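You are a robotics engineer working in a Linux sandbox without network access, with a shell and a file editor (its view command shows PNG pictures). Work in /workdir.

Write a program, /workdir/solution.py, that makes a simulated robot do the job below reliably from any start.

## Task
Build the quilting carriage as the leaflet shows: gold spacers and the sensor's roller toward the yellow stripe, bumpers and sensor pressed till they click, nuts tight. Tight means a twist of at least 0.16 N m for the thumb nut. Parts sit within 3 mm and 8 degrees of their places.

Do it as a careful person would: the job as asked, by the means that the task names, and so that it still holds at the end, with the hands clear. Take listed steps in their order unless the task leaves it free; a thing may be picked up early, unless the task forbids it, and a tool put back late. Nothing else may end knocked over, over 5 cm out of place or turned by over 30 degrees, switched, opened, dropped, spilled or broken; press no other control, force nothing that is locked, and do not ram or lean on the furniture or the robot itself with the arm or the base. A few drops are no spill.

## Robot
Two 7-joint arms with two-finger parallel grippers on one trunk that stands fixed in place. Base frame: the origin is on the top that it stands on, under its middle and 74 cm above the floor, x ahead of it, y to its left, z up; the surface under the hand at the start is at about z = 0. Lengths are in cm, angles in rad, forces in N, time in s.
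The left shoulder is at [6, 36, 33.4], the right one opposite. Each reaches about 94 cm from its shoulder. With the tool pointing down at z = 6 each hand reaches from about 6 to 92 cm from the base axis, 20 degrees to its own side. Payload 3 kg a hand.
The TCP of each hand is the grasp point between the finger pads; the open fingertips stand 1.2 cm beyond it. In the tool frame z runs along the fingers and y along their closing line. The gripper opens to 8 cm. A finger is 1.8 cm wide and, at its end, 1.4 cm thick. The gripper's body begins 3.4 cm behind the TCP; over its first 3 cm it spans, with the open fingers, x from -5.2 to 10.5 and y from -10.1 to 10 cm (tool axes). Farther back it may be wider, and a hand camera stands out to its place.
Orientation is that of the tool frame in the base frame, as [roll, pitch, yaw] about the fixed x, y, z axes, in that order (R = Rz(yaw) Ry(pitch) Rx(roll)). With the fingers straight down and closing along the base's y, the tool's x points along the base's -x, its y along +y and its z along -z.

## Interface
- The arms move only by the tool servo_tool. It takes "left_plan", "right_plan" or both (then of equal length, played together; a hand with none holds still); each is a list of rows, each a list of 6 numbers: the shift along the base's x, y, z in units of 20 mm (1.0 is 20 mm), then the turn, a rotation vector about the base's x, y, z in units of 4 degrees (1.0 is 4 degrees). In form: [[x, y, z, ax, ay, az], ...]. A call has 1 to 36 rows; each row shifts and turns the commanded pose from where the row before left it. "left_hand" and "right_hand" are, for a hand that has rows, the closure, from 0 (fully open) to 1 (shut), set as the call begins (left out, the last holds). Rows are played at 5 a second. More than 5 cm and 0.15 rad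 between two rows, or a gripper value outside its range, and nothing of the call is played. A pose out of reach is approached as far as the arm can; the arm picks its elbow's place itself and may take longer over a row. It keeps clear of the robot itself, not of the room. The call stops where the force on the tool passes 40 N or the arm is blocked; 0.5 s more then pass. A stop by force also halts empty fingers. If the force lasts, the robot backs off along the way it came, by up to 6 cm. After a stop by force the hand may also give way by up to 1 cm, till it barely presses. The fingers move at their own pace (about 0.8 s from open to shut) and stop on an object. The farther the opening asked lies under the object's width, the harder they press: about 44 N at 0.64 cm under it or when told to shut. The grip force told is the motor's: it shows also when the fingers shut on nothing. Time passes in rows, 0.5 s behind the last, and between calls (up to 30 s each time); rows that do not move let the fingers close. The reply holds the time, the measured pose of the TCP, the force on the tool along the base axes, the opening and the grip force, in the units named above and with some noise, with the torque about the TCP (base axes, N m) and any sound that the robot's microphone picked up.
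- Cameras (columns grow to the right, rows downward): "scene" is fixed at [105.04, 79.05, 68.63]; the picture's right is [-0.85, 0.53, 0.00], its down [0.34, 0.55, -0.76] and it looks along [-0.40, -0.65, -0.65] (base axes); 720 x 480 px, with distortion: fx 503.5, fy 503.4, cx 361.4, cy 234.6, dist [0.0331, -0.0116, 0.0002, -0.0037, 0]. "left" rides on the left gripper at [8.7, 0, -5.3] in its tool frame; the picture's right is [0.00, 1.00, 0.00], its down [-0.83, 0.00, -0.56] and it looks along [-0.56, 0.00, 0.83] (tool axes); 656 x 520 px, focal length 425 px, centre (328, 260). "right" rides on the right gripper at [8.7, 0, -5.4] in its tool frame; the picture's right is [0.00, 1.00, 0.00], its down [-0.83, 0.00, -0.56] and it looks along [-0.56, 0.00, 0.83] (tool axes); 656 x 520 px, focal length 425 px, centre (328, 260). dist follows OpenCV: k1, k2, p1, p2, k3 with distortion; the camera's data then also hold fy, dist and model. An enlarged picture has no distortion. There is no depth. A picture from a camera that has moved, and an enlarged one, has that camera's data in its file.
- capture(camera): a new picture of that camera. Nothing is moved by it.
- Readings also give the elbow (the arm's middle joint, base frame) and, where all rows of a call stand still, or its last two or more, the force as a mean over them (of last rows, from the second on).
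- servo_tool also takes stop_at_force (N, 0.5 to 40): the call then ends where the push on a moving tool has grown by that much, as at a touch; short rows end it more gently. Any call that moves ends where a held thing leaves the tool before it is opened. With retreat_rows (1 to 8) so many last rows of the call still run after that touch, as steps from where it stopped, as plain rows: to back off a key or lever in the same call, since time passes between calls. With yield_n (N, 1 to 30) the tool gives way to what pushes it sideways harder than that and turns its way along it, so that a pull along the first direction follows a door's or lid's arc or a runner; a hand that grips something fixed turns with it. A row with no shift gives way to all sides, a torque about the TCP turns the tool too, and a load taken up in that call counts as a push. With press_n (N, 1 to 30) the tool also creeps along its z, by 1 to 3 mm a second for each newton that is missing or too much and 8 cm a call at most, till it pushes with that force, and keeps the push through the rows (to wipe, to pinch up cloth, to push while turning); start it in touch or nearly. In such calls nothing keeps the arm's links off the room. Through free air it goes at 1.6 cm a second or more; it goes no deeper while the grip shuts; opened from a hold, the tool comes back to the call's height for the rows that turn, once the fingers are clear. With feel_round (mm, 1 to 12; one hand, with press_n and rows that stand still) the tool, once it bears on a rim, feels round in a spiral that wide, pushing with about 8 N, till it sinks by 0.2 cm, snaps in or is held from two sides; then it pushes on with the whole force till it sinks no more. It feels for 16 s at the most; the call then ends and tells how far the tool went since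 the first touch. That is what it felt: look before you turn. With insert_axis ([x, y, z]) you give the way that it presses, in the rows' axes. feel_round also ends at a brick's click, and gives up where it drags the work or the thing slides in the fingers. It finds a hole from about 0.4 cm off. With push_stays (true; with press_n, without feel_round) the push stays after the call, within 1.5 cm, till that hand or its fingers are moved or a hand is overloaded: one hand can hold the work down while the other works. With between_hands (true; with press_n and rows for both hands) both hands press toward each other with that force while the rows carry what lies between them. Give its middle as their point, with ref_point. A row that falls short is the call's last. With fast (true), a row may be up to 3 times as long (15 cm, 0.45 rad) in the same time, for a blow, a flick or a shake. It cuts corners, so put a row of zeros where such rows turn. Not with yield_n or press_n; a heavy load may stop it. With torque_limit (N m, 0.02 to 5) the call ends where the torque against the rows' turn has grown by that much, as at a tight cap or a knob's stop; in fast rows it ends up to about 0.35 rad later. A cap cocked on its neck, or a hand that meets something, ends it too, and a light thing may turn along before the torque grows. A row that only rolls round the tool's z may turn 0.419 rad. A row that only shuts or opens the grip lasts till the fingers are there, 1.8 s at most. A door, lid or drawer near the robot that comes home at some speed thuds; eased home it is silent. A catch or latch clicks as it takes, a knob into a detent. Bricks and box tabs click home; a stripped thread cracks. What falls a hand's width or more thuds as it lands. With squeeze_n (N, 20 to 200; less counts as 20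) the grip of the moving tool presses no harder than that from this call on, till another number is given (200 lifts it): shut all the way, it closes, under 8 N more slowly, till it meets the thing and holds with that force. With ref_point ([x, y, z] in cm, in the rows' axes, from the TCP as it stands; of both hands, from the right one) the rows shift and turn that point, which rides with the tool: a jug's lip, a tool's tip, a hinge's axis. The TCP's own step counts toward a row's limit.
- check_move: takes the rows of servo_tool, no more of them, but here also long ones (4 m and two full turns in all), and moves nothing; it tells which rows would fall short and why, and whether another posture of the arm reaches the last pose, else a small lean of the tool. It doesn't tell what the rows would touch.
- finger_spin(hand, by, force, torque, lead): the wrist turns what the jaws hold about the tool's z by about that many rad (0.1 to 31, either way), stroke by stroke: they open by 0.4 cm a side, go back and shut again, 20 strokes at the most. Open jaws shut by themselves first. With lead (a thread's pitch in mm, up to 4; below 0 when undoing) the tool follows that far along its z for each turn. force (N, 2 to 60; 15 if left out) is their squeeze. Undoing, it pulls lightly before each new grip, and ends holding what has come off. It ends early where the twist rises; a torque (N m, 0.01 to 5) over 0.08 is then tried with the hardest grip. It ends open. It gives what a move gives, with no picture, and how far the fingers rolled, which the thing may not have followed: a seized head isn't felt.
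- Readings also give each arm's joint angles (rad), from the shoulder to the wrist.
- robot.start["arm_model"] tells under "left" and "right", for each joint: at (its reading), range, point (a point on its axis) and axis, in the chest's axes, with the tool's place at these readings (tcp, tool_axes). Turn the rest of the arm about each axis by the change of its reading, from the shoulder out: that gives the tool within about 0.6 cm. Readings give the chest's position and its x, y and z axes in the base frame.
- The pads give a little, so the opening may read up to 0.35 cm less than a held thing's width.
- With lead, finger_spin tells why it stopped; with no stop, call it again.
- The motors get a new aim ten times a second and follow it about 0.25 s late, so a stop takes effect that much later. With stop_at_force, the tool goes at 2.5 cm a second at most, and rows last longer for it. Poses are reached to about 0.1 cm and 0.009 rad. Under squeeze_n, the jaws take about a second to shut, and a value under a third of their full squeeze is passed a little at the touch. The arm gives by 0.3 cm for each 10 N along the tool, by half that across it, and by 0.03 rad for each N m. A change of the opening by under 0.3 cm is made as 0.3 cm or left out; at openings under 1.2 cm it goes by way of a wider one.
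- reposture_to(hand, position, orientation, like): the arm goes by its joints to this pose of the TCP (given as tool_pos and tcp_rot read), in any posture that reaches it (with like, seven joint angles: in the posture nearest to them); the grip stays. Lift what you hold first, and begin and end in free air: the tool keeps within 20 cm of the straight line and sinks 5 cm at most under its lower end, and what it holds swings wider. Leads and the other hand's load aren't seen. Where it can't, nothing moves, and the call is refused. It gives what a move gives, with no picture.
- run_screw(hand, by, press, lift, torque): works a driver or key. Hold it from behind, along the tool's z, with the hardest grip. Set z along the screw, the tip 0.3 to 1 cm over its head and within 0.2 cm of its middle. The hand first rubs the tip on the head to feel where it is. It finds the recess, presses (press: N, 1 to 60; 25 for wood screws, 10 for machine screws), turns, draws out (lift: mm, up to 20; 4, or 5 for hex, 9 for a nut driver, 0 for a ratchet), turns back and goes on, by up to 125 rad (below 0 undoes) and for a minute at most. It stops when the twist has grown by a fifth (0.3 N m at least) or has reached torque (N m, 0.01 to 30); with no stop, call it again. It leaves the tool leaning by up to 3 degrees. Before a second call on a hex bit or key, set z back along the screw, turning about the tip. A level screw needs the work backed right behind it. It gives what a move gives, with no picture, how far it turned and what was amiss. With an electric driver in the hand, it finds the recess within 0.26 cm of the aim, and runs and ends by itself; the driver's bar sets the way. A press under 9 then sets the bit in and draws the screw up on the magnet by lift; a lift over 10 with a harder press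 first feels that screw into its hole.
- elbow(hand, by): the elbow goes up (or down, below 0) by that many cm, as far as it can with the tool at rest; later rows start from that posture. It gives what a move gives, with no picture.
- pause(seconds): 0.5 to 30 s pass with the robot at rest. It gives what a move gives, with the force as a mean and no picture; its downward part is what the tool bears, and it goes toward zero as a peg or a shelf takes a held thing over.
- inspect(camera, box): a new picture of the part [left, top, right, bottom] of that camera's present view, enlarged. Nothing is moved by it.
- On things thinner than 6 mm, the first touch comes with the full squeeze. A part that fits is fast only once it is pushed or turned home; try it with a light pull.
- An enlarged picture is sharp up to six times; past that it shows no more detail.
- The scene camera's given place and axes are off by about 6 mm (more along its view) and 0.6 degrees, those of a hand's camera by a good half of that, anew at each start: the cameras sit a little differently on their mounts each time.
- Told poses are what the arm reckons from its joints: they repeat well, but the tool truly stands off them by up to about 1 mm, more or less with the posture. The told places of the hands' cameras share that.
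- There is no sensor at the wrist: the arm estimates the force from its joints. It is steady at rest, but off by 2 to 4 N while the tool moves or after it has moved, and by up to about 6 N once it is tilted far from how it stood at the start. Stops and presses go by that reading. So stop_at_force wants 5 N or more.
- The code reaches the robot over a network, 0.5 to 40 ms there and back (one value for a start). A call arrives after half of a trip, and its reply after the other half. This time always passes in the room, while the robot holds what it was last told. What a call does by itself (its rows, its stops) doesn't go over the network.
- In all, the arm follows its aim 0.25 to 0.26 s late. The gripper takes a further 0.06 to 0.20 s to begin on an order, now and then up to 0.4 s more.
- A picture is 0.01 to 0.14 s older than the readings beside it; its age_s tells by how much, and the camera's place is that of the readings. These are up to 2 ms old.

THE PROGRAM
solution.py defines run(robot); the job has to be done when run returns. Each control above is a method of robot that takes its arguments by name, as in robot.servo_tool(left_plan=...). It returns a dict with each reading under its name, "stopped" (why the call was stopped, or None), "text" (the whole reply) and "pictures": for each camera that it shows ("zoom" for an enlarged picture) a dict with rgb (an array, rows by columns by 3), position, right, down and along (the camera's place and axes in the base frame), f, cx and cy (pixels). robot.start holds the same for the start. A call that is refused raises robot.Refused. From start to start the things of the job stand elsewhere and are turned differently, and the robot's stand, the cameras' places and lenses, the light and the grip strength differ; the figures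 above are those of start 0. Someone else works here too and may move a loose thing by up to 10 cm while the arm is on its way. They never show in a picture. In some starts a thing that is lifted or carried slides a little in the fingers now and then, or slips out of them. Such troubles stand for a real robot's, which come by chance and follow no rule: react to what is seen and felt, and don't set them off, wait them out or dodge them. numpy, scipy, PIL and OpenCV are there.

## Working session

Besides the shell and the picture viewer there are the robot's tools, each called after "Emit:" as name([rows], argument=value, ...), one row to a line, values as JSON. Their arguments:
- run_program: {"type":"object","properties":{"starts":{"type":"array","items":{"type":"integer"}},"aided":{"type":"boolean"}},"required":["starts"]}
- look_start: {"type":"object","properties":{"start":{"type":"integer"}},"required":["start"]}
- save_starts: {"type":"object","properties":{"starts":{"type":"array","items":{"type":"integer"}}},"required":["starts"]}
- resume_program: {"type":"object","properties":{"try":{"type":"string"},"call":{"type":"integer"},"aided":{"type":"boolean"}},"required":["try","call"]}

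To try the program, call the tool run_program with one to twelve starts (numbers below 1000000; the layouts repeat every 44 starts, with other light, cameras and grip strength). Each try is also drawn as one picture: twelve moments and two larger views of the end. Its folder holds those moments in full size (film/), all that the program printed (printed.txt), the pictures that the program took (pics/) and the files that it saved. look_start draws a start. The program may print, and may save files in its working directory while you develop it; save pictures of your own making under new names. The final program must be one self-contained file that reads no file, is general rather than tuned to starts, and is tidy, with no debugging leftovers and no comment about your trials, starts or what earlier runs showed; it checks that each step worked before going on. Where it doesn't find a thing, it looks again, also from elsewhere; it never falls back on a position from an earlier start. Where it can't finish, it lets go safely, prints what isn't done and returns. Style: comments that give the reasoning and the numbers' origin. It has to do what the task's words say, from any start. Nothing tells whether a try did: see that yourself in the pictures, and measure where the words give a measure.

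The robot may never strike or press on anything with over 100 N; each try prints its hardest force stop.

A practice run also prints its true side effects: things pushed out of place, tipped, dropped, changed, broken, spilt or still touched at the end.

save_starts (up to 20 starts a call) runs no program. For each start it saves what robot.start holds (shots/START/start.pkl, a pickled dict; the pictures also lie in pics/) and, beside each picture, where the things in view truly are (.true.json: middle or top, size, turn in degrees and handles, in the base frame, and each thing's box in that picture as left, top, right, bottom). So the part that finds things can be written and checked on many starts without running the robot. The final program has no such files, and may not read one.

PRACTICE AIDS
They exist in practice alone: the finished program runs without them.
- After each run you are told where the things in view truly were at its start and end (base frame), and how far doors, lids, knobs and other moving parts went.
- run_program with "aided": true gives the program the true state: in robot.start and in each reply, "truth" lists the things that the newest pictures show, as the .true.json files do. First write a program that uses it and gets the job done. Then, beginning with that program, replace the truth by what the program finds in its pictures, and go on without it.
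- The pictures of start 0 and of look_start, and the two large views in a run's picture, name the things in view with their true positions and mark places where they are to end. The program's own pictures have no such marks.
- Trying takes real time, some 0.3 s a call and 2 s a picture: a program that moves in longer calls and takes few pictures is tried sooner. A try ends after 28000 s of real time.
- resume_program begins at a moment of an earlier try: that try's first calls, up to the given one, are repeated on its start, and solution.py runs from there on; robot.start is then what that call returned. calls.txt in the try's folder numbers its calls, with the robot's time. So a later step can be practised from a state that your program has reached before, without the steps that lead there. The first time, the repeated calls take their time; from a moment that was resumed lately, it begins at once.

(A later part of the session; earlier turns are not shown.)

```bash
cd /workdir && sed -n 453,700p runs/040_start7/log.txt | cut -c1-220
```

```text
===== wheel at (5.5, 7.5) on the plate 542.1 941
   l 20  [70.23 -4.64 12.96] miss [-0.03  0.07 -0.02] gap 2.91 q3 0.6 sag 2  
look wheel 1.37 [71.75 -3.6   0.8 ] 0 1
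    [v051]
plan left [71.75 -3.6   1.46] -135 0.0 6.0 1.08  None 950
     sweep left 1.6 5.2 1.6
   l 4  [71.74 -3.55  6.46] miss [-0.01  0.05 -0.  ] gap 5.99 q3 0.6 sag 2  
look wheel 1.42 [71.73 -3.6   0.79] 0 1
    [v052]
   l 4  [71.69 -3.65  4.08] miss [-0.04 -0.05  0.03] gap 5.99 q3 0.6 sag 2  
   l 2  [71.75 -3.55  3.35] miss [ 0.02  0.05 -0.  ] gap 5.99 q3 0.6 sag 2  
   l 6 {'stop_at_force': 6.0} [71.68 -3.6   1.45] miss [-0.05  0.   -0.  ] gap 5.99 q3 0.6 sag 2  
   l 1  [71.69 -3.6   1.47] miss [-0.04  0.    0.02] gap 4.62 q3 0.6 sag 2  
   l 4  [71.76 -3.62  2.65] miss [ 0.03 -0.02 -0.  ] gap 4.62 q3 0.6 sag 2  
   l 4  [71.66 -3.62  5.09] miss [-0.07 -0.02 -0.06] gap 4.62 q3 0.6 sag 2  
   l 13  [61.41 21.42  9.8 ] miss [-0.04 -0.01  0.04] gap 4.62 q3 0.7 sag 2  
grip 0.87 [0.01 0.04 0.01] 0.4
grip 0.87 [0.   0.04 0.01] 0.4
grip 0.87 [0.02 0.04 0.  ] 0.5
sight 0.8 [-0.14 -0.15  0.  ]
    [v053]
   l 3  [61.31 21.28  7.58] miss [ 0.04 -0.01  0.01] gap 4.62 q3 0.7 sag 2  
   l 2  [61.32 21.3   7.12] miss [0.05 0.01 0.  ] gap 4.62 q3 0.7 sag 2  
   l 2  [61.2  21.25  6.81] miss [-0.07 -0.04 -0.01] gap 4.62 q3 0.7 sag 3  
   l 9 {'stop_at_force': 12} [61.31 21.31  5.7 ] miss [0.04 0.02 0.03] gap 4.62 q3 0.7 sag 3  
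   l 6 {'stop_at_force': 6.0} [61.31 21.31  5.65] miss [0.04 0.02 1.95] gap 4.62 q3 0.6 sag 3 stopped in row 2 (left hand): the force on the tool changed by as much as w 
   l 1  [61.31 21.31  5.64] miss [ 0.    0.   -0.01] gap 5.71 q3 0.6 sag 3  
   l 4  [61.29 21.32  7.13] miss [-0.02  0.01 -0.02] gap 5.71 q3 0.7 sag 2  
   l 3  [61.32 21.32 10.64] miss [ 0.01  0.01 -0.01] gap 5.71 q3 0.7 sag 2  
VERIFY wheel at (5.5, 7.5) on the plate 0.86 [-0.21 -0.18  0.  ] 0.3 0
    [v054]
axis 0.74
TROUBLE the wheel at (5.5, 7.5) on the plate does not sit right
   l 6  [56.59 14.41 22.25] miss [ 0.05 -0.01 -0.  ] gap 5.71 q3 0.9 sag 1  
plate 0.92 [55.87 13.76 -0.  ] 0.11
   l 12  [59.48 46.89 24.98] miss [ 0.    0.07 -0.01] gap 5.71 q3 0.6 sag 0  
   l 8  [40.32 45.73 24.99] miss [ 0.04 -0.02  0.  ] gap 5.71 q3 0.6 sag 2  
   l 10  [40.36 18.71 25.04] miss [ 0.03 -0.04  0.05] gap 5.71 q3 1.1 sag 4  
ELBOW left 0.5035501959983435 [0.052, -0.337, 0.546, 2.608, -0.218, 0.988, -1.049]
   l 8  [61.31 18.87 24.98] miss [-0.02  0.08 -0.01] gap 5.71 q3 0.5 sag 0  
   l 10  [61.39 -8.26 24.95] miss [ 0.01 -0.05 -0.04] gap 5.71 q3 0.5 sag 1  
   l 8  [40.34 -8.24 25.02] miss [-0.04  0.01  0.03] gap 5.71 q3 0.7 sag 1  
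   l 24  [39.08 57.94 33.99] miss [ 0.07 -0.06 -0.01] gap 5.71 q3 -0.1 sag 0  
   r 10  [ 43.72 -33.32  24.96] miss [-0.09 -0.02 -0.02] gap 5.32 q3 0.4 sag 0  
   r 8  [ 64.89 -33.27  24.98] miss [ 0.08 -0.01 -0.  ] gap 5.32 q3 0.4 sag 0  
leaflet 1.84 [35.76 16.2   0.  ] 3.1
gap [74.48 60.59  1.  ] 43 77
   r 14  [ 39.01 -57.96  33.97] miss [ 0.    0.04 -0.03] gap 5.32 q3 0.1 sag 0  
   l 16  [74.96 57.53 26.01] miss [-0.04 -0.07  0.02] gap 5.71 q3 0.0 sag 0  
gap [35.77 64.85  1.  ] 16 30
   l 14  [36.28 61.89 26.02] miss [-0.02  0.03  0.03] gap 5.71 q3 -0.1 sag 0  
survey [('whee', 0.98, [51.0, -21.0]), ('whee', 0.98, [32.0, -11.0]), ('whee', 0.92, [68.0, -13.0]), ('whee', 0.56, [61.0, 21.0]), ('wash', 0.86, [48.0, 34.0]), ('wash', 0.84, [53.0, 34.0]), ('wash', 0.83, [59.0, 34.0]),
===== wheel at (5.5, 7.5) on the plate 611.7 1063
   l 18  [63.   20.85 12.21] miss [ 0.08 -0.05 -0.07] gap 5.71 q3 0.3 sag 0  
look wheel 0.84 [61.67 21.38  3.13] 42 1
    [v055]
   l 13  [61.23 22.86 12.28] miss [-0.07  0.02  0.  ] gap 5.71 q3 0.1 sag 0  
look wheel 0.73 [61.2  21.42  2.99] 35 2
    [v056]
   l 8  [59.33 19.57 12.3 ] miss [-0.01  0.03  0.05] gap 5.71 q3 0.0 sag 0  
look wheel 0.5 [61.05 21.5   2.59] 21 3
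    [v057]
   l 12  [ 68.69 -10.99  13.65] miss [-0.05  0.01 -0.03] gap 5.71 q3 0.2 sag 0  
look wheel 1.27 [ 67.75 -12.62   1.56] 20 1
    [v058]
plan right [ 67.52 -12.62   2.3 ] 1 15.0 6.0 0.2  (array([ 59.3 , -10.3 ,   2.33]), 0, -4.0, 1, None) 1092
   l 27  [39.13 57.86 33.95] miss [ 0.12 -0.14 -0.05] gap 5.71 q3 -0.3 sag 0  
   r 22  [ 67.64 -12.57   7.33] miss [0.12 0.05 0.03] gap 6.02 q3 0.4 sag 1  
look wheel 1.21 [ 67.82 -12.58   1.55] 20 1
    [v059]
   r 4  [ 67.58 -12.65   4.8 ] miss [-0.01 -0.07 -0.1 ] gap 6.02 q3 0.4 sag 1  
   r 2  [ 67.58 -12.5    4.26] miss [-0.01  0.08  0.06] gap 6.02 q3 0.4 sag 1  
   r 6 {'stop_at_force': 6.0} [ 67.56 -12.63   2.31] miss [-0.03 -0.05  0.01] gap 6.02 q3 0.4 sag 1  
   r 1  [ 67.57 -12.63   2.31] miss [-0.02 -0.05  0.01] gap 4.59 q3 0.4 sag 1  
   r 4  [ 67.57 -12.64   3.5 ] miss [-0.02 -0.06  0.  ] gap 4.59 q3 0.4 sag 1  
   r 4  [ 67.57 -12.59   5.96] miss [-0.02 -0.01 -0.04] gap 4.59 q3 0.4 sag 1  
   r 8  [ 60.96 -10.85   9.09] miss [ 1.66 -0.55  3.76] gap 0.0 q3 0.4 sag 1 stopped in row 5 (right hand): the held thing left the tool; the commanded  
TROUBLE a part slipped out of the fingers
   r 11  [55.13 13.79 22.24] miss [-0.01  0.03 -0.01] gap 0.0 q3 0.5 sag 1  
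plate 0.79 [55.93 13.84  0.05] 0.11
   r 26  [ 38.92 -58.08  34.03] miss [-0.09 -0.08  0.03] gap 0.0 q3 -0.1 sag 0  
   l 12  [68.69 56.84 24.95] miss [-0.01 -0.06 -0.04] gap 5.71 q3 -0.2 sag 0  
   l 8  [47.7  56.86 25.06] miss [-0.    0.    0.07] gap 5.71 q3 -0.3 sag 0  
   l 10  [47.79 29.81 24.89] miss [ 0.03 -0.05 -0.1 ] gap 5.71 q3 -0.0 sag 0  
   l 8  [68.77 29.96 24.99] miss [0.01 0.06 0.  ] gap 5.71 q3 -0.0 sag 0  
   l 10  [68.28  3.76 25.04] miss [-0.   -0.05  0.05] gap 5.71 q3 0.1 sag 0  
   l 8  [47.81  2.89 24.95] miss [ 0.    0.03 -0.04] gap 5.71 q3 0.2 sag 0  
   l 10  [ 47.94 -24.15  24.98] miss [ 0.08 -0.01 -0.01] gap 5.71 q3 0.3 sag 0  
   l 29  [38.84 57.92 34.02] miss [-0.17 -0.08  0.02] gap 5.71 q3 -0.5 sag 1  
UNWIND left 0.040256040102306656 [-0.572, -0.468, -0.017, 2.525, -0.005, 1.086, -0.239] 688.0
   r 16  [ 68.83 -26.12  24.99] miss [-0.03  0.06  0.01] gap 0.0 q3 0.2 sag 0  
leaflet 1.84 [35.82 16.28  0.  ] 3.1
gap [ 30.72 -33.15   1.  ] 32 76
   r 14  [ 33.56 -34.23  26.04] miss [-0.01 -0.05  0.06] gap 0.0 q3 0.2 sag 0  
gap [29.31 53.33  1.  ] 22 39
   r 10  [ 38.95 -58.08  33.94] miss [-0.06 -0.08 -0.06] gap 0.0 q3 -0.1 sag 0  
   l 5  [32.19 54.36 26.09] miss [ 0.03 -0.01  0.1 ] gap 5.71 q3 0.0 sag 0  
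gap [ 79.03 -35.45   1.  ] 12 17
   l 5  [39.01 57.99 33.94] miss [ 0.   -0.01 -0.06] gap 5.71 q3 -0.0 sag 0  
   r 17  [ 79.46 -38.47  26.09] miss [-0.1  -0.04  0.11] gap 0.0 q3 0.1 sag 0  
survey [('whee', 0.96, [51.0, -21.0]), ('whee', 0.95, [66.0, -13.0]), ('whee', 0.95, [32.0, -11.0]), ('whee', 0.54, [61.0, 21.0]), ('wash', 0.86, [64.0, 34.0]), ('wash', 0.85, [59.0, 34.0]), ('wash', 0.82, [48.0, 34.0]),
===== wheel at (5.5, 7.5) on the plate 705.4 1210
   r 13  [ 52.62 -22.15  13.62] miss [ 0.1  -0.07 -0.06] gap 0.0 q3 0.3 sag 0  
look wheel 1.3 [ 51.07 -21.     1.6 ] 0 1
    [v060]
plan right [ 51.07 -21.     2.26] -15 0.0 6.0 0.19  (array([ 53.82, -10.22,   2.31]), 0, 0.0, 0, None) 1232
   r 6  [ 51.05 -20.9    7.22] miss [-0.02  0.1  -0.04] gap 5.99 q3 0.2 sag 0  
look wheel 1.33 [ 51.05 -21.01   1.6 ] 0 1
    [v061]
   r 3  [ 51.05 -21.09   4.86] miss [ 0.   -0.08  0.  ] gap 5.99 q3 0.2 sag 0  
   r 2  [ 51.05 -20.97   4.19] miss [0.   0.04 0.03] gap 5.99 q3 0.2 sag 0  
   r 6 {'stop_at_force': 6.0} [ 51.04 -21.01   2.26] miss [-0.01 -0.    0.  ] gap 5.99 q3 0.2 sag 0  
   r 1  [ 51.03 -21.01   2.25] miss [-0.02 -0.   -0.01] gap 4.59 q3 0.2 sag 0  
   r 4  [ 51.04 -20.97   3.4 ] miss [-0.01  0.04 -0.06] gap 4.59 q3 0.2 sag 0  
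   r 4  [ 51.06 -21.05   5.97] miss [ 0.01 -0.04  0.01] gap 4.59 q3 0.2 sag 0  
   r 9  [ 53.82 -10.21   5.33] miss [0.   0.01 0.02] gap 4.59 q3 0.3 sag 0  
   r 13 {'stop_at_force': 6.0} [ 53.83 -10.21   2.34] miss [0.01 0.01 0.03] gap 4.59 q3 0.3 sag 0  
   r 1  [ 53.83 -10.21   2.34] miss [0.01 0.01 0.03] gap 5.71 q3 0.3 sag 0  
   r 4  [ 53.83 -10.23   3.8 ] miss [ 0.01 -0.01 -0.01] gap 5.71 q3 0.3 sag 0  
   r 3  [ 53.8  -10.18   7.29] miss [-0.02  0.04 -0.02] gap 5.71 q3 0.3 sag 0  
   r 4  [ 55.71 -10.22  13.23] miss [-0.07  0.    0.05] gap 5.71 q3 0.4 sag 0  
look wheel 1.29 [ 53.79 -10.27   1.6 ] 0 1
    [v062]
plan right [ 53.79 -10.27   2.26] 0 0.0 6.0 0.19  (array([ 53.82, -16.22,   2.31]), 0, 0.0, 0, None) 1305
   r 4  [ 53.86 -10.34   7.29] miss [ 0.07 -0.07  0.03] gap 5.99 q3 0.3 sag 0  
look wheel 1.37 [ 53.76 -10.26   1.6 ] 0 1
    [v063]
   r 4  [ 53.75 -10.19   4.77] miss [-0.01  0.07 -0.08] gap 5.99 q3 0.3 sag 0  
   r 2  [ 53.77 -10.31   4.2 ] miss [ 0.01 -0.05  0.05] gap 5.99 q3 0.3 sag 0  
   r 6 {'stop_at_force': 6.0} [ 53.75 -10.2    2.25] miss [-0.01  0.06 -0.  ] gap 5.99 q3 0.2 sag 0  
   r 1  [ 53.76 -10.2    2.26] miss [-0.    0.06  0.01] gap 4.59 q3 0.2 sag 0  
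   r 4  [ 53.8  -10.24   3.4 ] miss [ 0.04  0.02 -0.05] gap 4.59 q3 0.3 sag 0  
   r 4  [ 53.79 -10.27   6.  ] miss [ 0.03 -0.01  0.05] gap 4.59 q3 0.3 sag 0  
   r 7  [ 53.83 -16.22   5.29] miss [ 0.01  0.   -0.02] gap 4.59 q3 0.3 sag 0  
   r 13 {'stop_at_force': 6.0} [ 53.73 -16.22   2.35] miss [-0.09  0.    0.04] gap 4.59 q3 0.2 sag 0  
   r 1  [ 53.73 -16.22   2.36] miss [-0.09  0.    0.05] gap 5.71 q3 0.2 sag 0  
   r 4  [ 53.77 -16.23   3.79] miss [-0.05 -0.01 -0.02] gap 5.71 q3 0.3 sag 0  
   r 3  [ 53.78 -16.18   7.33] miss [-0.04  0.04  0.02] gap 5.71 q3 0.3 sag 0  
   r 4  [ 55.77 -16.24  13.2 ] miss [-0.01 -0.02  0.02] gap 5.71 q3 0.4 sag 0  
look wheel 1.29 [ 53.78 -16.24   1.6 ] 0 1
    [v064]
plan right [ 53.78 -16.24   2.26] 0 0.0 6.0 0.19  (array([ 53.82, -10.22,   2.31]), 0, 0.0, 0, None) 1373
   r 4  [ 53.8  -16.27   7.27] miss [ 0.02 -0.03  0.01] gap 5.99 q3 0.3 sag 0  
look wheel 1.37 [ 53.78 -16.24   1.6 ] 0 1
    [v065]
   r 3  [ 53.73 -16.24   4.83] miss [-0.05  0.   -0.03] gap 5.99 q3 0.3 sag 0  
   r 2  [ 53.86 -16.21   4.14] miss [ 0.08  0.03 -0.02] gap 5.99 q3 0.3 sag 0  
   r 6 {'stop_at_force': 6.0} [ 53.73 -16.26   2.29] miss [-0.05 -0.02  0.03] gap 5.99 q3 0.3 sag 0  
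   r 1  [ 53.74 -16.27   2.3 ] miss [-0.04 -0.03  0.04] gap 4.59 q3 0.3 sag 0  
   r 4  [ 53.76 -16.26   3.45] miss [-0.02 -0.02 -0.01] gap 4.59 q3 0.3 sag 0  
   r 4  [ 53.74 -16.2    6.  ] miss [-0.04  0.04  0.04] gap 4.59 q3 0.3 sag 0  
   r 8  [ 53.84 -10.25   5.3 ] miss [ 0.02 -0.03 -0.01] gap 4.59 q3 0.3 sag 0  
   r 13 {'stop_at_force': 6.0} [ 53.83 -10.2    2.31] miss [0.01 0.02 0.  ] gap 4.59 q3 0.3 sag 0  
   r 1  [ 53.83 -10.2    2.3 ] miss [ 0.01  0.02 -0.01] gap 5.71 q3 0.3 sag 0  
   r 4  [ 53.83 -10.23   3.85] miss [ 0.01 -0.01  0.04] gap 5.71 q3 0.3 sag 0  
   r 3  [ 53.78 -10.23   7.31] miss [-0.04 -0.01  0.  ] gap 5.71 q3 0.3 sag 0  
   r 4  [ 55.75 -10.14  13.21] miss [-0.03  0.08  0.03] gap 5.71 q3 0.4 sag 0  
look wheel 1.3 [ 53.85 -10.24   1.59] 0 1
    [v066]
plan right [ 53.85 -10.24   2.25] 0 0.0 6.0 0.18  (array([ 53.82, -16.22,   2.31]), 0, 0.0, 0, None) 1443
   r 4  [ 53.89 -10.28   7.26] miss [ 0.04 -0.04  0.01] gap 5.99 q3 0.3 sag 0  
look wheel 1.36 [ 53.87 -10.25   1.6 ] 0 1
    [v067]
   r 3  [ 53.84 -10.25   4.81] miss [-0.03 -0.   -0.05] gap 5.99 q3 0.3 sag 0  
   r 2  [ 53.86 -10.28   4.21] miss [-0.01 -0.03  0.05] gap 5.99 q3 0.3 sag 0  
   r 6 {'stop_at_force': 6.0} [ 53.91 -10.25   2.19] miss [ 0.04 -0.   -0.07] gap 5.99 q3 0.3 sag 0  
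   r 1  [ 53.91 -10.26   2.19] miss [ 0.04 -0.01 -0.07] gap 4.59 q3 0.3 sag 0  
   r 4  [ 53.89 -10.23   3.4 ] miss [ 0.02  0.02 -0.06] gap 4.59 q3 0.3 sag 0  
   r 4  [ 53.89 -10.23   5.96] miss [ 0.02  0.02 -0.  ] gap 4.59 q3 0.3 sag 0  
   r 7  [ 53.76 -16.29   5.3 ] miss [-0.06 -0.07 -0.01] gap 4.59 q3 0.3 sag 0  
   r 13 {'stop_at_force': 6.0} [ 53.88 -16.19   2.32] miss [0.06 0.03 0.01] gap 4.59 q3 0.2 sag 0  
   r 1  [ 53.88 -16.18   2.32] miss [0.06 0.04 0.01] gap 5.71 q3 0.2 sag 0  
   r 4  [ 53.93 -16.19   3.86] miss [0.11 0.03 0.05] gap 5.71 q3 0.3 sag 0  
   r 3  [ 53.73 -16.26   7.3 ] miss [-0.09 -0.04 -0.01] gap 5.71 q3 0.3 sag 0  
   r 4  [ 55.77 -16.1   13.26] miss [-0.01  0.12  0.08] gap 5.71 q3 0.4 sag 0  
look wheel 1.27 [ 53.77 -16.19   1.6 ] 0 1
    [v068]
plan right [ 53.77 -16.19   2.26] 0 0.0 6.0 0.19  (array([ 53.82, -10.22,   2.31]), 0, 0.0, 0, None) 1504
   r 4  [ 53.81 -16.24   7.12] miss [ 0.04 -0.05 -0.14] gap 5.99 q3 0.3 sag 0  
look wheel 1.35 [ 53.77 -16.19   1.6 ] 0 1
    [v069]
   r 3  [ 53.74 -16.18   4.88] miss [-0.03  0.01  0.02] gap 5.99 q3 0.3 sag 0  
   r 2  [ 53.79 -16.22   4.19] miss [ 0.02 -0.03  0.03] gap 5.99 q3 0.3 sag 0  
   r 6 {'stop_at_force': 6.0} [ 53.73 -16.18   2.26] miss [-0.04  0.01 -0.  ] gap 5.99 q3 0.3 sag 0  
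   r 1  [ 53.73 -16.18   2.26] miss [-0.04  0.01 -0.  ] gap 4.59 q3 0.3 sag 0  
   r 4  [ 53.78 -16.23   3.48] miss [ 0.01 -0.04  0.02] gap 4.59 q3 0.3 sag 0  
   r 4  [ 53.75 -16.13   5.92] miss [-0.02  0.06 -0.04] gap 4.59 q3 0.3 sag 0  
   r 7  [ 53.81 -10.22   5.33] miss [-0.01  0.    0.02] gap 4.59 q3 0.3 sag 0  
   r 13 {'stop_at_force': 6.0} [ 53.82 -10.22   2.32] miss [0.   0.   0.01] gap 4.59 q3 0.3 sag 1  
   r 1  [ 53.83 -10.23   2.32] miss [ 0.01 -0.01  0.01] gap 5.71 q3 0.3 sag 0  
   r 4  [ 53.83 -10.25   3.81] miss [ 0.01 -0.03  0.  ] gap 5.71 q3 0.3 sag 0  
   r 3  [ 53.84 -10.26   7.39] miss [ 0.02 -0.04  0.08] gap 5.71 q3 0.3 sag 0  
   r 4  [ 55.81 -10.17  13.14] miss [ 0.03  0.05 -0.04] gap 5.71 q3 0.4 sag 0  
look wheel 1.31 [ 53.89 -10.2    1.59] 0 1
    [v070]
plan right [ 53.89 -10.2    2.25] 0 0.0 6.0 0.18  (array([ 53.82, -16.22,   2.31]), 0, 0.0, 0, None) 1571
   r 4  [ 53.88 -10.2    7.2 ] miss [-0.01  0.   -0.05] gap 5.99 q3 0.3 sag 0  
look wheel 1.35 [ 53.92 -10.2    1.6 ] 0 1
    [v071]
   r 3  [ 53.84 -10.21   4.88] miss [-0.08 -0.01  0.03] gap 5.99 q3 0.3 sag 1  
   r 2  [ 53.97 -10.19   4.2 ] miss [0.05 0.01 0.05] gap 5.99 q3 0.3 sag 0  
   r 6 {'stop_at_force': 6.0} [ 53.89 -10.23   2.2 ] miss [-0.03 -0.03 -0.05] gap 5.99 q3 0.3 sag 1  
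   r 1  [ 53.91 -10.2    2.18] miss [-0.01  0.   -0.07] gap 4.59 q3 0.3 sag 0  
   r 4  [ 53.94 -10.21   3.41] miss [ 0.02 -0.01 -0.04] gap 4.59 q3 0.3 sag 0  
   r 4  [ 53.91 -10.26   5.96] miss [-0.01 -0.06  0.01] gap 4.59 q3 0.3 sag 0  
   r 8  [ 53.8  -16.19   5.26] miss [-0.02  0.03 -0.05] gap 4.59 q3 0.3 sag 0  
   r 13 {'stop_at_force': 6.0} [ 53.86 -16.19   2.31] miss [0.04 0.03 0.  ] gap 4.59 q3 0.3 sag 0  
   r 1  [ 53.86 -16.19   2.31] miss [0.04 0.03 0.  ] gap 5.71 q3 0.3 sag 0  
   r 4  [ 53.83 -16.18   3.87] miss [0.01 0.04 0.06] gap 5.71 q3 0.3 sag 0  
   r 3  [ 53.81 -16.22   7.28] miss [-0.01  0.   -0.03] gap 5.71 q3 0.3 sag 0  
   r 4  [ 55.76 -16.21  13.2 ] miss [-0.02  0.01  0.02] gap 5.71 q3 0.4 sag 0  
look wheel 1.27 [ 53.92 -16.19   1.6 ] 0 1
    [v072]
plan right [ 53.92 -16.19   2.26] 0 0.0 6.0 0.19  (array([ 53.82, -10.22,   2.31]), 0, 0.0, 0, None) 1637
   r 4  [ 53.9  -16.22   7.23] miss [-0.02 -0.03 -0.03] gap 5.99 q3 0.3 sag 0  
look wheel 1.36 [ 53.91 -16.21   1.6 ] 0 1
    [v073]
   r 4  [ 53.98 -16.29   4.91] miss [ 0.07 -0.08  0.06] gap 5.99 q3 0.3 sag 0  
   r 2  [ 53.9  -16.11   4.11] miss [-0.01  0.1  -0.04] gap 5.99 q3 0.3 sag 0  
   r 6 {'stop_at_force': 6.0} [ 53.92 -16.28   2.2 ] miss [ 0.01 -0.07 -0.05] gap 5.99 q3 0.3 sag 0  
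   r 1  [ 53.93 -16.28   2.21] miss [ 0.02 -0.07 -0.04] gap 4.59 q3 0.3 sag 0  
   r 4  [ 53.93 -16.25   3.46] miss [ 0.02 -0.04  0.01] gap 4.59 q3 0.3 sag 0  
   r 4  [ 53.86 -16.22   5.94] miss [-0.05 -0.01 -0.01] gap 4.59 q3 0.3 sag 0  
   r 7  [ 53.82 -10.16   5.32] miss [0.   0.06 0.01] gap 4.59 q3 0.3 sag 1  
   r 13 {'stop_at_force': 6.0} [ 53.86 -10.3    2.33] miss [ 0.04 -0.08  0.02] gap 4.59 q3 0.3 sag 1  
   r 1  [ 53.85 -10.3    2.31] miss [ 0.03 -0.08  0.  ] gap 5.71 q3 0.3 sag 0  
   r 4  [ 53.86 -10.3    3.86] miss [ 0.04 -0.08  0.05] gap 5.71 q3 0.3 sag 1  
   r 3  [ 53.8  -10.2    7.27] miss [-0.02  0.02 -0.04] gap 5.71 q3 0.3 sag 1  
   r 4  [ 55.72 -10.25  13.15] miss [-0.06 -0.03 -0.03] gap 5.71 q3 0.5 sag 1  
look wheel 1.3 [ 53.84 -10.31   1.6 ] 0 1
    [v074]
TROUBLE a wheel would not lie level
===== wheel at (5.5, 7.5) on the plate 963.6 1685
   r 8  [ 37.12 -10.83  12.05] miss [ 0.01 -0.01 -0.02] gap 5.71 q3 0.6 sag 0  
look wheel 1.41 [ 32.3  -10.55   0.79] 0 1
    [v075]
plan right [ 32.26 -10.39   1.75] 105 -15.0 6.0 0.1  (array([ 33.73, -16.08,   1.81]), 120, -15.0, 0, None) 1707
   r 27  [ 32.2  -10.32   6.79] miss [-0.06  0.07  0.05] gap 5.99 q3 0.9 sag 2  
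look wheel 1.3 [ 32.24 -10.52   0.79] 0 1
    [v076]
   r 3  [ 32.24 -10.29   4.32] miss [ 0.04  0.07 -0.03] gap 5.99 q3 0.7 sag 1  
   r 2  [ 32.14 -10.39   3.66] miss [-0.06 -0.03  0.01] gap 5.99 q3 0.6 sag 1  
   r 6 {'stop_at_force': 6.0} [ 32.23 -10.4    1.79] miss [ 0.03 -0.04  0.04] gap 5.99 q3 0.5 sag 1  
   r 1  [ 32.22 -10.4    1.78] miss [ 0.02 -0.04  0.03] gap 4.62 q3 0.5 sag 1  
   r 4  [ 32.21 -10.41   2.92] miss [ 0.01 -0.05 -0.03] gap 4.62 q3 0.6 sag 1  
   r 4  [ 32.25 -10.33   5.45] miss [0.05 0.03 0.  ] gap 4.62 q3 0.8 sag 1  
   r 8  [ 33.01 -13.55   9.02] miss [-0.72  2.53  4.21] gap 0.0 q3 1.3 sag 2 stopped in row 4 (right hand): the held thing left the tool; the commanded  
TROUBLE a part slipped out of the fingers
```

View /workdir/runs/040_start7/v054_verify.jpg

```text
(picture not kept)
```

```bash
cd /workdir && cat src/g_survey.py src/h_locate.py
```

```text
# ---------------------------------------------------------------- finding things in wide pictures

def table_chart(world, per_cm):
    """A chart of the working area, which reaches about 27 cm ahead of the plate and 58 cm to its sides."""
    corners = world.plate.pose(np.c_[rectangle(-32, 28, -60, 58), np.zeros(4)])
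    return Chart(corners.min(0), corners.max(0), per_cm)


def find_board(views, world, shape, half, top, side):
    """The wooden board on one side (+1 or -1) of the plate."""
    chart = table_chart(world, 2)
    maps = material_maps(views, chart, top, ("wood", "mat"))
    patches = [((-half[0], half[0], -half[1], half[1]), "wood", 1)]
    patches += surround(*half, 1.5, "wood", -0.7) + surround(*half, 1.5, "mat", 0.3)
    allowed = side * world.plate.pose.local(chart.points(0))[..., 1] > PLATE_HALF[1]
    score, pose = find_pattern(chart, maps, patches, world.plate.pose.yaw + np.arange(-44, 45, 2), allowed)
    if score < 0.6:
        raise Trouble("a parts board is not to be seen")
    pose = fit_pose(views, shape, pose, (1, 1, 0.01, 0.01, 0.01, 3), reaches=(0.6, 0.5, 0.4, 0.3, 0.2, 0.15, 0.1))
    return Slab(pose, half, top)


def find_leaflet(views, world):
    """The leaflet's lower edge: paper behind it, and mat before it and at both ends."""
    chart = table_chart(world, 2)
    maps = material_maps(views, chart, 0, ("pale", "ground"))
    h = LEAFLET_HALF
    patches = [((-1.2, 0, -h, h), "pale", 1), ((-1.2, 0, -h, h), "ground", -1), ((0, 1.2, -h, h), "ground", 1),
               ((-1.2, 0, h, h + 3), "ground", 0.15), ((-1.2, 0, -h - 3, -h), "ground", 0.15)]
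    behind = world.plate.pose.local(chart.points(0))
    allowed = (behind[..., 0] < -PLATE_HALF[0]) & (np.abs(behind[..., 1]) < 20)
    score, pose = find_pattern(chart, maps, patches, world.plate.pose.yaw + np.arange(-30, 30.1), allowed)
    log("leaflet", round(score, 2), pose.p, round(pose.yaw, 1))
    return pose if score > 1.0 else world.leaflet


def disc(per_cm, outer, inner=-1.0):
    """An averaging kernel over a disc or a ring."""
    n = int(outer * per_cm) + 1
    r = np.hypot(*np.mgrid[-n:n + 1, -n:n + 1]) / per_cm
    kernel = ((r <= outer) & (r > inner)).astype(np.float32)
    return kernel / kernel.sum()


def find_spots(views, world):
    """For each colour, the places where a patch of it has a part's size: (score, point), the best first."""
    chart = table_chart(world, 5)
    radii = {"azure": 1.6, "crimson": 0.95, "gold": 1.0, "steel": 0.95, "white": 2.3, "purple": 1.2}
    levels, scores = (0.7, 1.4, 2.1), {colour: [] for colour in radii}

    def mean(image, *ring):
        return cv2.filter2D(image, -1, disc(chart.per_cm, *ring), borderType=cv2.BORDER_CONSTANT)

    known = world.patch(STRIPE, 0.25) + world.patch(LETTERING, 0.1) + world.leaflet_sheet()
    known += [part.pose(part.kind.shape.hull * 1.15) for part in world.fitted]
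    known += [world.on_plate(at, 0) + box_points((-0.6, 0.6), (-0.6, 0.6), (3.7, STUD_TOP + 0.1), 2) for at in STUDS]
    for view in views:
        view.masked = view.silhouette(known)
    on_plate = world.plate.outside(chart.xy) < 0.1
    free = world.leaflet_room(chart.points(0)) > 0.3
    for z in levels:
        maps = material_maps(views, chart, z, (*radii, "ground"))
        for colour, r in radii.items():
            own = maps[colour] * free
            ground = mean(np.maximum(maps["ground"], on_plate), r + 1.6, r + 0.6)
            score = mean(own, r) - 1.5 * mean(own, r + 1.2, r + 0.5)
            scores[colour].append(score * np.clip(ground / 0.5, 0, 1) * free)
    spots = {}
    for colour, r in radii.items():
        stack = np.array(scores[colour])
        best = stack.max(0)
        peaks = (best >= cv2.dilate(best, (disc(chart.per_cm, 1.5 * r) > 0).astype(np.uint8))) & (best > 0.1)
        found = [(best[i, j], chart.point((i, j), levels[stack[:, i, j].argmax()])) for i, j in np.argwhere(peaks)]
        found.sort(key=lambda spot: -spot[0])
        spots[colour] = [spot for k, spot in enumerate(found)
                         if all(flat_distance(spot[1], point) > r for _, point in found[:k])]
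    return spots


def steel_spots(spots, kind, world):
    """Steel on a peg is a washer. Elsewhere it is rather a round spacer, unless it is the rim of a wheel."""
    wheels, own = [point for score, point in spots["white"] if score > 0.6], []
    for score, point in spots["steel"]:
        on_peg = min(flat_distance(point, peg) for peg in world.pegs()) < 1.2
        if (kind is WASHER or not on_peg) and all(flat_distance(point, wheel) > 2.6 for wheel in wheels):
            own.append((score / 2 if kind is WASHER and world.loose(ROUND) and not on_peg else score, point))
    return sorted(own, key=lambda spot: -spot[0])


def find_parts(views, world):
    """The loose parts: of each kind as many as are not yet fitted, and a few doubtful ones to fall back on."""
    spots, parts = find_spots(views, world), []
    for kind in KINDS:
        own = steel_spots(spots, kind, world) if kind.colour == "steel" else spots[kind.colour]
        wanted = world.loose(kind)
        for rank, (score, point) in enumerate(own[:wanted + 2] if wanted else []):
            parts.append(Part(kind, Pose(point), score, doubtful=rank >= wanted))
    return parts


def bare_mat(views, chart):
    """How far each place of a chart is from the mat's end, or from where it was not seen. Parts are bridged over."""
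    mat = (cv2.blur(material_maps(views, chart, 0, ("mat",))["mat"], (3, 3)) > 0.5).astype(np.uint8)
    mat = cv2.morphologyEx(np.pad(mat, 10), cv2.MORPH_CLOSE, (disc(chart.per_cm, 3.5) > 0).astype(np.uint8))
    return cv2.distanceTransform(mat, cv2.DIST_L2, 3)[10:-10, 10:-10] / chart.per_cm


def cloth_map(views, chart):
    """Where the quilt lies: yellow that is far wider than a spacer or the stripe."""
    yellow = (material_maps(views, chart, 0, ("yellow",))["yellow"] > 0.5).astype(np.uint8)
    kernel = (disc(chart.per_cm, 2.5) > 0).astype(np.uint8)
    return cv2.dilate(cv2.erode(yellow, kernel), kernel, iterations=2)
# ---------------------------------------------------------------- locating a part in close pictures

class EdgeSearch:
    """Slides outlines over a picture, to get within the 3 mm from which `fit_pose` finds its way."""

    SCALE = 16    # px to the cm; attitudes 15 degrees apart move an edge by up to 2 px at this scale

    def __init__(self, view, near, reach):
        self.view, self.zoom, self.span = view, self.SCALE / view.scale(near), int(reach * self.SCALE)
        small = cv2.resize(view.smooth, None, fx=self.zoom, fy=self.zoom, interpolation=cv2.INTER_AREA)
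        small = cv2.GaussianBlur(small, (0, 0), 0.5)
        dx, dy = (cv2.Sobel(small, -1, k, 1 - k) / 8 / (small.mean(2, keepdims=True) + 20) for k in (1, 0))
        xx, xy, yy = (dx * dx).sum(2), (dx * dy).sum(2), (dy * dy).sum(2)
        strength, direction = np.clip((np.sqrt(xx + yy) - 0.03) / 0.12, 0, 1), np.arctan2(2 * xy, xx - yy) / 2
        strength *= 1 - cv2.resize(view.masked, strength.shape[::-1])
        # The edges are sorted into eight directions. What lies far outside the picture falls on the empty margin.
        self.margin = 2 * self.span + 1
        channels = (strength * np.cos(direction - k * np.pi / 8) ** 8 for k in range(8))
        self.channels = [np.pad(cv2.GaussianBlur(channel, (0, 0), 0.7), self.margin) for channel in channels]
        # A board's edge is stronger than dull steel's, so a part's middle earns a bonus for not being on known ground.
        filled = np.zeros_like(strength)
        if view.ground is not None:
            filled = cv2.resize(1 - view.ground.astype(np.float32), strength.shape[::-1])
        self.filled = np.pad(cv2.GaussianBlur(filled, (0, 0), 0.4 * self.SCALE), self.margin)

    def slide(self, shape, pose):
        """The best level shift of a pose: (score, pose)."""
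        view, span, size = self.view, self.span, 2 * self.span + 1
        edges = shape.outline(pose.local(view.camera.p), every=2)
        uv, middle = view.project(pose(edges[:, :3])), view.project(pose.p)
        along = view.project(pose(edges[:, :3] + 0.01 * edges[:, 3:6])) - uv
        bins = np.round(np.arctan2(-along[:, 0], along[:, 1]) / np.pi * 8).astype(int) % 8
        cells = np.round((np.vstack([uv, middle]) + 0.5) * self.zoom - 0.5).astype(int) + self.margin - span
        cells = np.clip(cells, 0, np.array(self.filled.shape[::-1]) - size)
        weights = np.r_[edges[:, 6] / edges[:, 6].sum(), 0.3]
        terms = zip(cells, [self.channels[k] for k in bins] + [self.filled], weights)
        score = sum(weight * channel[v:v + size, u:u + size] for (u, v), channel, weight in terms)
        shift = (np.array(np.unravel_index(score.argmax(), score.shape))[::-1] - span) / self.zoom
        return score.max(), Pose(view.on_level(middle + shift, pose.p[2]), pose.R)


def best_fit(view, shape, starts, play, **options):
    """The best of the fits from several starting poses: (support, pose)."""
    fits = [fit_pose([view], shape, start, play, **options) for start in starts]
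    return max(((edge_support([view], shape, fit), fit) for fit in fits), key=lambda item: item[0])


def search(view, kind, near, floor, reach):
    """For each tilt of the kind, the poses near a point whose outlines match the picture best."""
    edges, found = EdgeSearch(view, near, reach), []
    for tilt, R in kind.attitudes():
        score, pose = edges.slide(kind.shape, Pose(view.on_level(view.project(near), floor + kind.shape.lowest(R)), R))
        found.append((score, tilt, pose))
    found.sort(key=lambda item: -item[0])
    best = []
    for score, tilt, pose in found:
        rivals = [other.axis for t, other in best if t == tilt]
        rivals += [-axis for axis in rivals if kind.two_sided]
        distinct = all(angle_between(pose.axis, axis) > 25 for axis in rivals)
        if distinct and score > 0.6 * found[0][0] and len(rivals) < 3 + 2 * kind.two_sided:
            best.append((tilt, pose))
    return [pose for rank, (tilt, pose) in enumerate(best) if rank < 12 or tilt == 0]


def coverage(views, shape, pose):
    """How well the silhouette covers what is not mat, wood or plate, and leaves ground round it: -1 to 1."""
    scores = []
    for view in views:
        ground, mask = view.ground, view.silhouette([pose(corners) for corners in shape.corners])
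        rim = (cv2.distanceTransform(1 - mask, cv2.DIST_L2, 3) < 0.3 * view.scale(pose.p)) & (mask == 0)
        if rim.any() and mask.any():
            hollow = ground[mask > 0].mean()    # up to 0.5 for steel, which mirrors the mat
            scores.append(ground[rim].mean() - hollow if hollow < 0.75 else -1.0)
    return np.mean(scores) if scores else 0.0


def brass_on_top(view, pose):
    """The share of a nut's top face that looks like its brass boss: the knob has the same outline from both ends."""
    if pose.axis @ (view.camera.p - pose.p) < 0:
        return 0.0
    face = view.project(pose(np.c_[regular(0.7, 12), np.full(12, NUT.above)]))
    return Colours(view.sample(view.smooth, face[None]), view.mat).yellow.mean()


def refine(views, kind, pose, floor):
    """Fits a rough pose that rests on a floor, level if it nearly is. Gives (score, pose)."""
    view = views[-1]
    pose = Pose(view.on_level(view.project(pose.p), floor + kind.shape.lowest(pose.R)), pose.R)
    level = min(pose.tilt, 180 - pose.tilt) < 0.5
    pose = fit_pose(views, kind.shape, pose, (0.3, 0.3, 0.3, *([0.01 if level else 10] * 2), 10), floor)
    score = edge_support(views, kind.shape, pose) + 0.5 * coverage(views, kind.shape, pose)
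    if kind is NUT:
        score -= brass_on_top(view, pose)
    return score + 0.04 * level, pose    # most parts lie level, so that attitude gets the benefit of the doubt


def mark_known(view, kind, near, world):
    """Marks in a picture what a part of a kind may lie on, and the edges that other things account for."""
    colours = Colours(view.smooth, view.mat)
    view.ground = colours.ground
    if world.plate.outside(near) > kind.radius + 1.6:
        return
    # On the plate a part may also lie on or before fitted ones. The stripe and the roller are as yellow as brass.
    solids = [part.pose(part.kind.shape.hull * 1.05) for part in world.fitted]
    fitted = view.silhouette(solids + world.patch(STRIPE, 0.25)) > 0
    view.ground = colours.ground | colours.black | (fitted & (colours.yellow | ~getattr(colours, kind.colour)))
    view.masked = view.silhouette(world.patch(LETTERING, 0.1))
    for part in world.fitted:
        points = part.pose(part.kind.shape.outline(part.pose.local(view.camera.p))[:, :3])
        for pixel in view.project(points[view.shows(points, border=-9) & ~world.hidden(points, view.camera.p)]):
            cv2.circle(view.masked, pixel.round().astype(int).tolist(), int(0.16 * view.scale(near)), 1, -1)


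def locate(views, kind, near, world, reach=1.6, earlier=None):
    """The best pose of a part near a point: (score, pose). The last view is searched, all are fitted."""
    if views[-1].ground is None:
        mark_known(views[-1], kind, near, world)
    floors = world.floors_near(near, reach + kind.radius, kind)
    middle = min(floors, key=lambda floor: abs(floor + kind.below - near[2]))
    poses = search(views[-1], kind, near, middle, reach) + ([] if earlier is None else [earlier])
    fits = [refine(views, kind, pose, floor)
            for pose in poses for floor in world.floors_near(pose.p, kind.radius, kind)]
    buried = world.hidden(np.array([pose.p for _, pose in fits]), views[-1].camera.p)
    fits = [(score - 0.4 * out_of_sight, pose) for (score, pose), out_of_sight in zip(fits, buried)]
    score, pose = max(fits, key=lambda fit: fit[0])
    if kind.two_sided and pose.tilt > 90:
        pose = pose @ Pose(R=np.diag([1.0, -1, -1]))
    return score, pose


def find_strays(view, kind, world):
    """The parts of a kind that a close picture shows on the plate and on what is fitted."""
    twins = view.silhouette([part.pose(kind.shape.hull * 1.15) for part in world.fitted if part.kind is kind])
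    own = getattr(Colours(view.smooth, view.mat), kind.colour) & (twins == 0)
    scale, found = view.scale(view.on_level(view.centre, 2.5)), []
    share = cv2.blur(own.astype(np.float32), (int(2 * kind.radius * scale),) * 2)
    while share.max() > 0.1:    # a washer on its rim, seen from above, fills 0.14 of the square round it
        pixel = cv2.minMaxLoc(share)[3]
        cv2.circle(share, pixel, int(1.3 * kind.radius * scale), 0, -1)
        near = view.on_level(pixel, 2.5)
        if world.plate.outside(near) < 3 and view.shows(near[None], border=0.5 * scale)[0]:
            score, pose = locate([view], kind, near, world, 1.1)
            if score > 0.7:
                found.append(Part(kind, pose, score, located=True))
    return found
```

```bash
cd /workdir && sed -n 700,960p runs/040_start7/log.txt | grep -v "^   [lr] \|^    \[v" | cut -c1-220; grep -h "^axis" runs/03[1-9]*/log.txt runs/040*/log.txt | awk '{print int($2*20)/20}' | sort -n | uniq -c
```

```text
TROUBLE a part slipped out of the fingers
UNWIND right 0.05474217363590128 [-0.572, -0.469, -0.012, 2.525, -0.007, 1.087, -0.234] 1008.0
plate 0.8 [55.86 13.79  0.05] 0.19
leaflet 1.9 [35.66 16.18  0.  ] 3.2
gap [ 29.82 -32.4    1.  ] 20 71
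UNWIND left 0.05200757132708134 [-0.581, -0.469, -0.005, 2.527, -0.007, 1.086, -0.234] 1043.5
gap [30.2  43.48  1.  ] 18 45
gap [ 52.04 -37.94   1.  ] 14 21
gap [ 74.04 -40.15   1.  ] 7 7
survey [('whee', 0.97, [32.0, -11.0]), ('whee', 0.96, [66.0, -13.0]), ('whee', 0.96, [54.0, -10.0]), ('whee', 0.33, [62.0, 21.0]), ('wash', 0.85, [53.0, 34.0]), ('wash', 0.85, [59.0, 34.0]), ('wash', 0.84, [64.0, 34.0]),
===== wheel at (5.5, 7.5) on the plate 1057.7 1832
top [55.86 13.79  1.85] [] 1843
look wheel 1.27 [ 53.8  -10.34   1.6 ] 0 1
plan right [ 53.8  -10.34   2.26] 0 0.0 6.0 0.19  (array([ 53.66, -16.32,   2.31]), 0, 0.0, 0, None) 1864
look wheel 1.36 [ 53.83 -10.31   1.6 ] 0 1
look wheel 1.29 [ 53.66 -16.26   1.6 ] 0 1
plan right [ 53.66 -16.26   2.26] 0 0.0 6.0 0.19  (array([ 53.66, -10.32,   2.31]), 0, 0.0, 0, None) 1929
look wheel 1.36 [ 53.68 -16.26   1.6 ] 0 1
TROUBLE a part slipped out of the fingers
plate 0.78 [55.94 13.85  0.05] 0.16
leaflet 1.82 [35.78 16.76  0.  ] 3.2
gap [ 28.97 -18.46   1.  ] 17 52
gap [ 78.57 -32.59   1.  ] 12 33
gap [73.46 65.56  1.  ] 6 21
survey [('whee', 0.97, [32.0, -10.0]), ('whee', 0.96, [54.0, -10.0]), ('whee', 0.94, [66.0, -13.0]), ('whee', 0.57, [61.0, 22.0]), ('wash', 0.86, [59.0, 34.0]), ('wash', 0.85, [53.0, 34.0]), ('wash', 0.82, [65.0, 34.0]),
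===== wheel at (5.5, 7.5) on the plate 1185.3 2044
look wheel 0.4 [60.57 22.97  3.42] 88 1
look wheel 0.79 [61.3  21.49  3.33] 8 2
look wheel 0.68 [61.33 21.27  2.63] 23 3
look wheel 1.37 [54.14 -9.8   1.6 ] 0 1
plan left [54.14 -9.8   2.26] -45 0.0 6.0 0.19  None 2070
look wheel 1.36 [54.13 -9.8   1.6 ] 0 1
grip 0.88 [-0.   -0.06 -0.03] 0.2
grip 0.77 [-0.01 -0.05 -0.02] 0.7
grip 0.88 [ 0.   -0.06 -0.03] 0.2
sight 0.75 [-0.09 -0.05 -0.  ]
VERIFY wheel at (5.5, 7.5) on the plate 0.33 [-0.02 -0.04  0.  ] 0.2 0
axis 0.4
TROUBLE the wheel at (5.5, 7.5) on the plate does not sit right
plate 0.76 [55.89 13.78  0.02] 0.12
leaflet 1.84 [35.78 16.22  0.  ] 3.1
gap [30.26 62.32  1.  ] 17 39
gap [ 78.58 -34.76   1.  ] 17 22
survey [('whee', 0.97, [32.0, -10.0]), ('whee', 0.94, [66.0, -13.0]), ('whee', 0.46, [61.0, 19.0]), ('wash', 0.85, [59.0, 34.0]), ('wash', 0.83, [48.0, 35.0]), ('wash', 0.82, [64.0, 34.0]), ('wash', 0.82, [53.0, 34.0]), 
===== wheel at (5.5, 7.5) on the plate 1267.6 2177
top [55.89 13.78  1.85] [(np.float64(0.81), [4.9, 7.1, 3.0], 0)] 2190
look wheel 0.71 [61.81 21.56  4.25] 38 1
look wheel 0.53 [61.65 20.94  4.02] 28 2
look wheel 0.5 [61.11 20.82  4.1 ] 31 3
look wheel 0.38 [58.5  34.44  3.61] 89 1
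look wheel -0.06 [58.81 35.06  3.71] 71 2
look wheel 0.48 [62.46 18.83  2.5 ] 68 1
look wheel 0.35 [61.02 19.17  3.51] 72 2
look wheel 1.39 [ 66.16 -12.94   1.6 ] 0 1
plan left [ 66.16 -12.94   2.26] -135 0.0 6.0 0.19  None 2235
     sweep left 0.5 4.4 0.5
     sweep left 0.5 4.4 0.5
     sweep left 0.5 4.4 0.5
     sweep left 0.5 4.4 0.5
     sweep left 0.5 4.4 0.5
     sweep left 0.5 4.4 0.5
     sweep left 0.5 4.4 0.5
     sweep left 0.5 4.4 0.5
     sweep left 0.5 4.4 0.5
     sweep left 0.5 4.4 0.5
plan left [ 66.16 -12.94   2.26] -150 0.0 6.0 0.19  None 2235
     sweep left 0.4 4.4 0.4
     sweep left 0.4 4.4 0.4
     sweep left 0.4 4.4 0.4
     sweep left 0.4 4.4 0.4
     sweep left 0.4 4.4 0.4
     sweep left 0.4 4.4 0.4
     sweep left 0.4 4.4 0.4
     sweep left 0.4 4.4 0.4
     sweep left 0.4 4.4 0.4
     sweep left 0.4 4.4 0.4
plan left [ 66.16 -12.94   2.26] -120 0.0 6.0 0.19  None 2235
     sweep left 0.6 4.4 0.6
     sweep left 0.6 4.4 0.6
     sweep left 0.6 4.4 0.6
     sweep left 0.6 4.4 0.6
     sweep left 0.6 4.4 0.6
     sweep left 0.6 4.4 0.6
     sweep left 0.6 4.4 0.6
     sweep left 0.6 4.4 0.6
     sweep left 0.6 4.4 0.6
     sweep left 0.6 4.4 0.6
plan right [ 66.16 -12.94   2.26] -15 0.0 6.0 0.19  (array([ 59.78, -10.28,   2.31]), -30, 0.0, 0, None) 2236
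UNWIND left 0.024636715749196014 [-0.576, -0.469, -0.01, 2.527, -0.005, 1.082, -0.236] 1315.5
look wheel 1.37 [ 66.24 -12.84   1.61] 0 1
look wheel 1.32 [ 59.75 -10.28   1.6 ] 0 1
plan left [ 59.75 -10.28   2.26] -15 0.0 6.0 0.19  None 2283
look wheel 1.39 [ 59.69 -10.34   1.6 ] 0 1
grip 0.87 [ 0.03 -0.05 -0.03] 0.5
grip 0.86 [ 0.01 -0.05 -0.03] 0.4
grip 0.87 [ 0.04 -0.05 -0.04] 0.6
sight 0.5 [ 0.24 -0.02 -0.  ]
ODD ['the left tool went since the first touch: [-0.08, 0.08, -0.01]'] [-0.178, 0.564, 0.417, 2.1, -0.424, 0.559, 0.262]
ROUND ['the left tool went since the first touch: [-0.08, 0.08, -0.01]'] 0.6052651411811913
TROUBLE a wheel did not go onto its stud
===== wheel at (5.5, 7.5) on the plate 1395.1 2430
look wheel 1.36 [ 53.83 -10.23   1.6 ] 0 1
    357 0
    189 0.05
      1 0.15
      1 0.2
      3 0.25
      1 0.4
      1 0.7
      1 1.65
```

```bash
cd /workdir && grep -B3 -A1 -H "^axis \(0\.[1-9][5-9]\|0\.[2-9]\|1\)" runs/03[1-9]*/log.txt runs/040*/log.txt | grep -v "\-   [lr] " | cut -c1-200; cat mont.py; python mont.py runs/040_start7/v055_look.jpg runs/040_start7/v056_look.jpg runs/040_start7/v057_look.jpg runs/040_start7/v082_look.jpg 2>&1 | tail -2
```

```text
runs/031_start162/log.txt-VERIFY round spacer at (-5.5, 7.5) on the plate 0.21 [ 1.36 -0.9   0.  ] 0.0 0
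runs/031_start162/log.txt-    [v036]
runs/031_start162/log.txt:axis 1.69
runs/031_start162/log.txt-TROUBLE the round spacer at (-5.5, 7.5) on the plate does not sit right
--
runs/038_start275/log.txt-VERIFY wheel at (5.5, 7.5) on the plate 0.87 [-0.1   0.04 -0.  ] 0.4 0
runs/038_start275/log.txt-    [v045]
runs/038_start275/log.txt:axis 0.23
runs/038_start275/log.txt-===== wheel at (5.5, -7.5) on the plate 486.2 1001
--
runs/038_start275/log.txt-VERIFY wheel at (-5.5, 7.5) on the plate 0.86 [-0.1   0.05 -0.  ] 0.3 0
runs/038_start275/log.txt-    [v053]
runs/038_start275/log.txt:axis 0.27
runs/038_start275/log.txt-TROUBLE the wheel at (-5.5, 7.5) on the plate does not sit right
--
runs/038_start276/log.txt-VERIFY gold spacer at (5.5, -7.5) on the plate 0.78 [-0.02 -0.03  0.  ] 0.0 33
runs/038_start276/log.txt-    [v031]
runs/038_start276/log.txt:axis 0.25
runs/038_start276/log.txt-===== round spacer at (-5.5, 7.5) on the plate 393.9 726
--
runs/038_start276/log.txt-VERIFY round spacer at (-5.5, -7.5) on the plate 0.79 [ 0.1  -0.02 -0.  ] 0.3 0
runs/038_start276/log.txt-    [v039]
runs/038_start276/log.txt:axis 0.17
runs/038_start276/log.txt-===== wheel at (5.5, 7.5) on the plate 450.5 838
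--
runs/038_start297/log.txt-VERIFY wheel at (5.5, 7.5) on the plate 0.86 [-0.04  0.05 -0.  ] 0.5 0
runs/038_start297/log.txt-    [v042]
runs/038_start297/log.txt:axis 0.27
runs/038_start297/log.txt-TROUBLE the wheel at (5.5, 7.5) on the plate does not sit right
--
runs/040_start7/log.txt-VERIFY wheel at (5.5, 7.5) on the plate 0.86 [-0.21 -0.18  0.  ] 0.3 0
runs/040_start7/log.txt-    [v054]
runs/040_start7/log.txt:axis 0.74
runs/040_start7/log.txt-TROUBLE the wheel at (5.5, 7.5) on the plate does not sit right
--
runs/040_start7/log.txt-VERIFY wheel at (5.5, 7.5) on the plate 0.33 [-0.02 -0.04  0.  ] 0.2 0
runs/040_start7/log.txt-    [v088]
runs/040_start7/log.txt:axis 0.4
runs/040_start7/log.txt-TROUBLE the wheel at (5.5, 7.5) on the plate does not sit right
import sys,glob
from PIL import Image,ImageDraw
def mont(fs,out,cols=4,scale=1.0,crop=None):
    ims=[Image.open(f).convert('RGB') for f in fs]
    if crop: ims=[i.crop(crop) for i in ims]
    w,h=[int(x*scale) for x in ims[0].size]
    M=Image.new('RGB',(cols*w,-(-len(ims)//cols)*h))
    for i,im in enumerate(ims):
        im=im.resize((w,h),Image.LANCZOS); ImageDraw.Draw(im).text((2,2),fs[i].split('/')[-1][:-4],fill='yellow')
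        M.paste(im,((i%cols)*w,(i//cols)*h))
    M.save(out)
if __name__=='__main__':
    mont(sys.argv[3:],'pics/m.png',int(sys.argv[1]),float(sys.argv[2]))
                                   ~~~^^^^^^^^^^^^^
ValueError: invalid literal for int() with base 10: 'runs/040_start7/v055_look.jpg'
```

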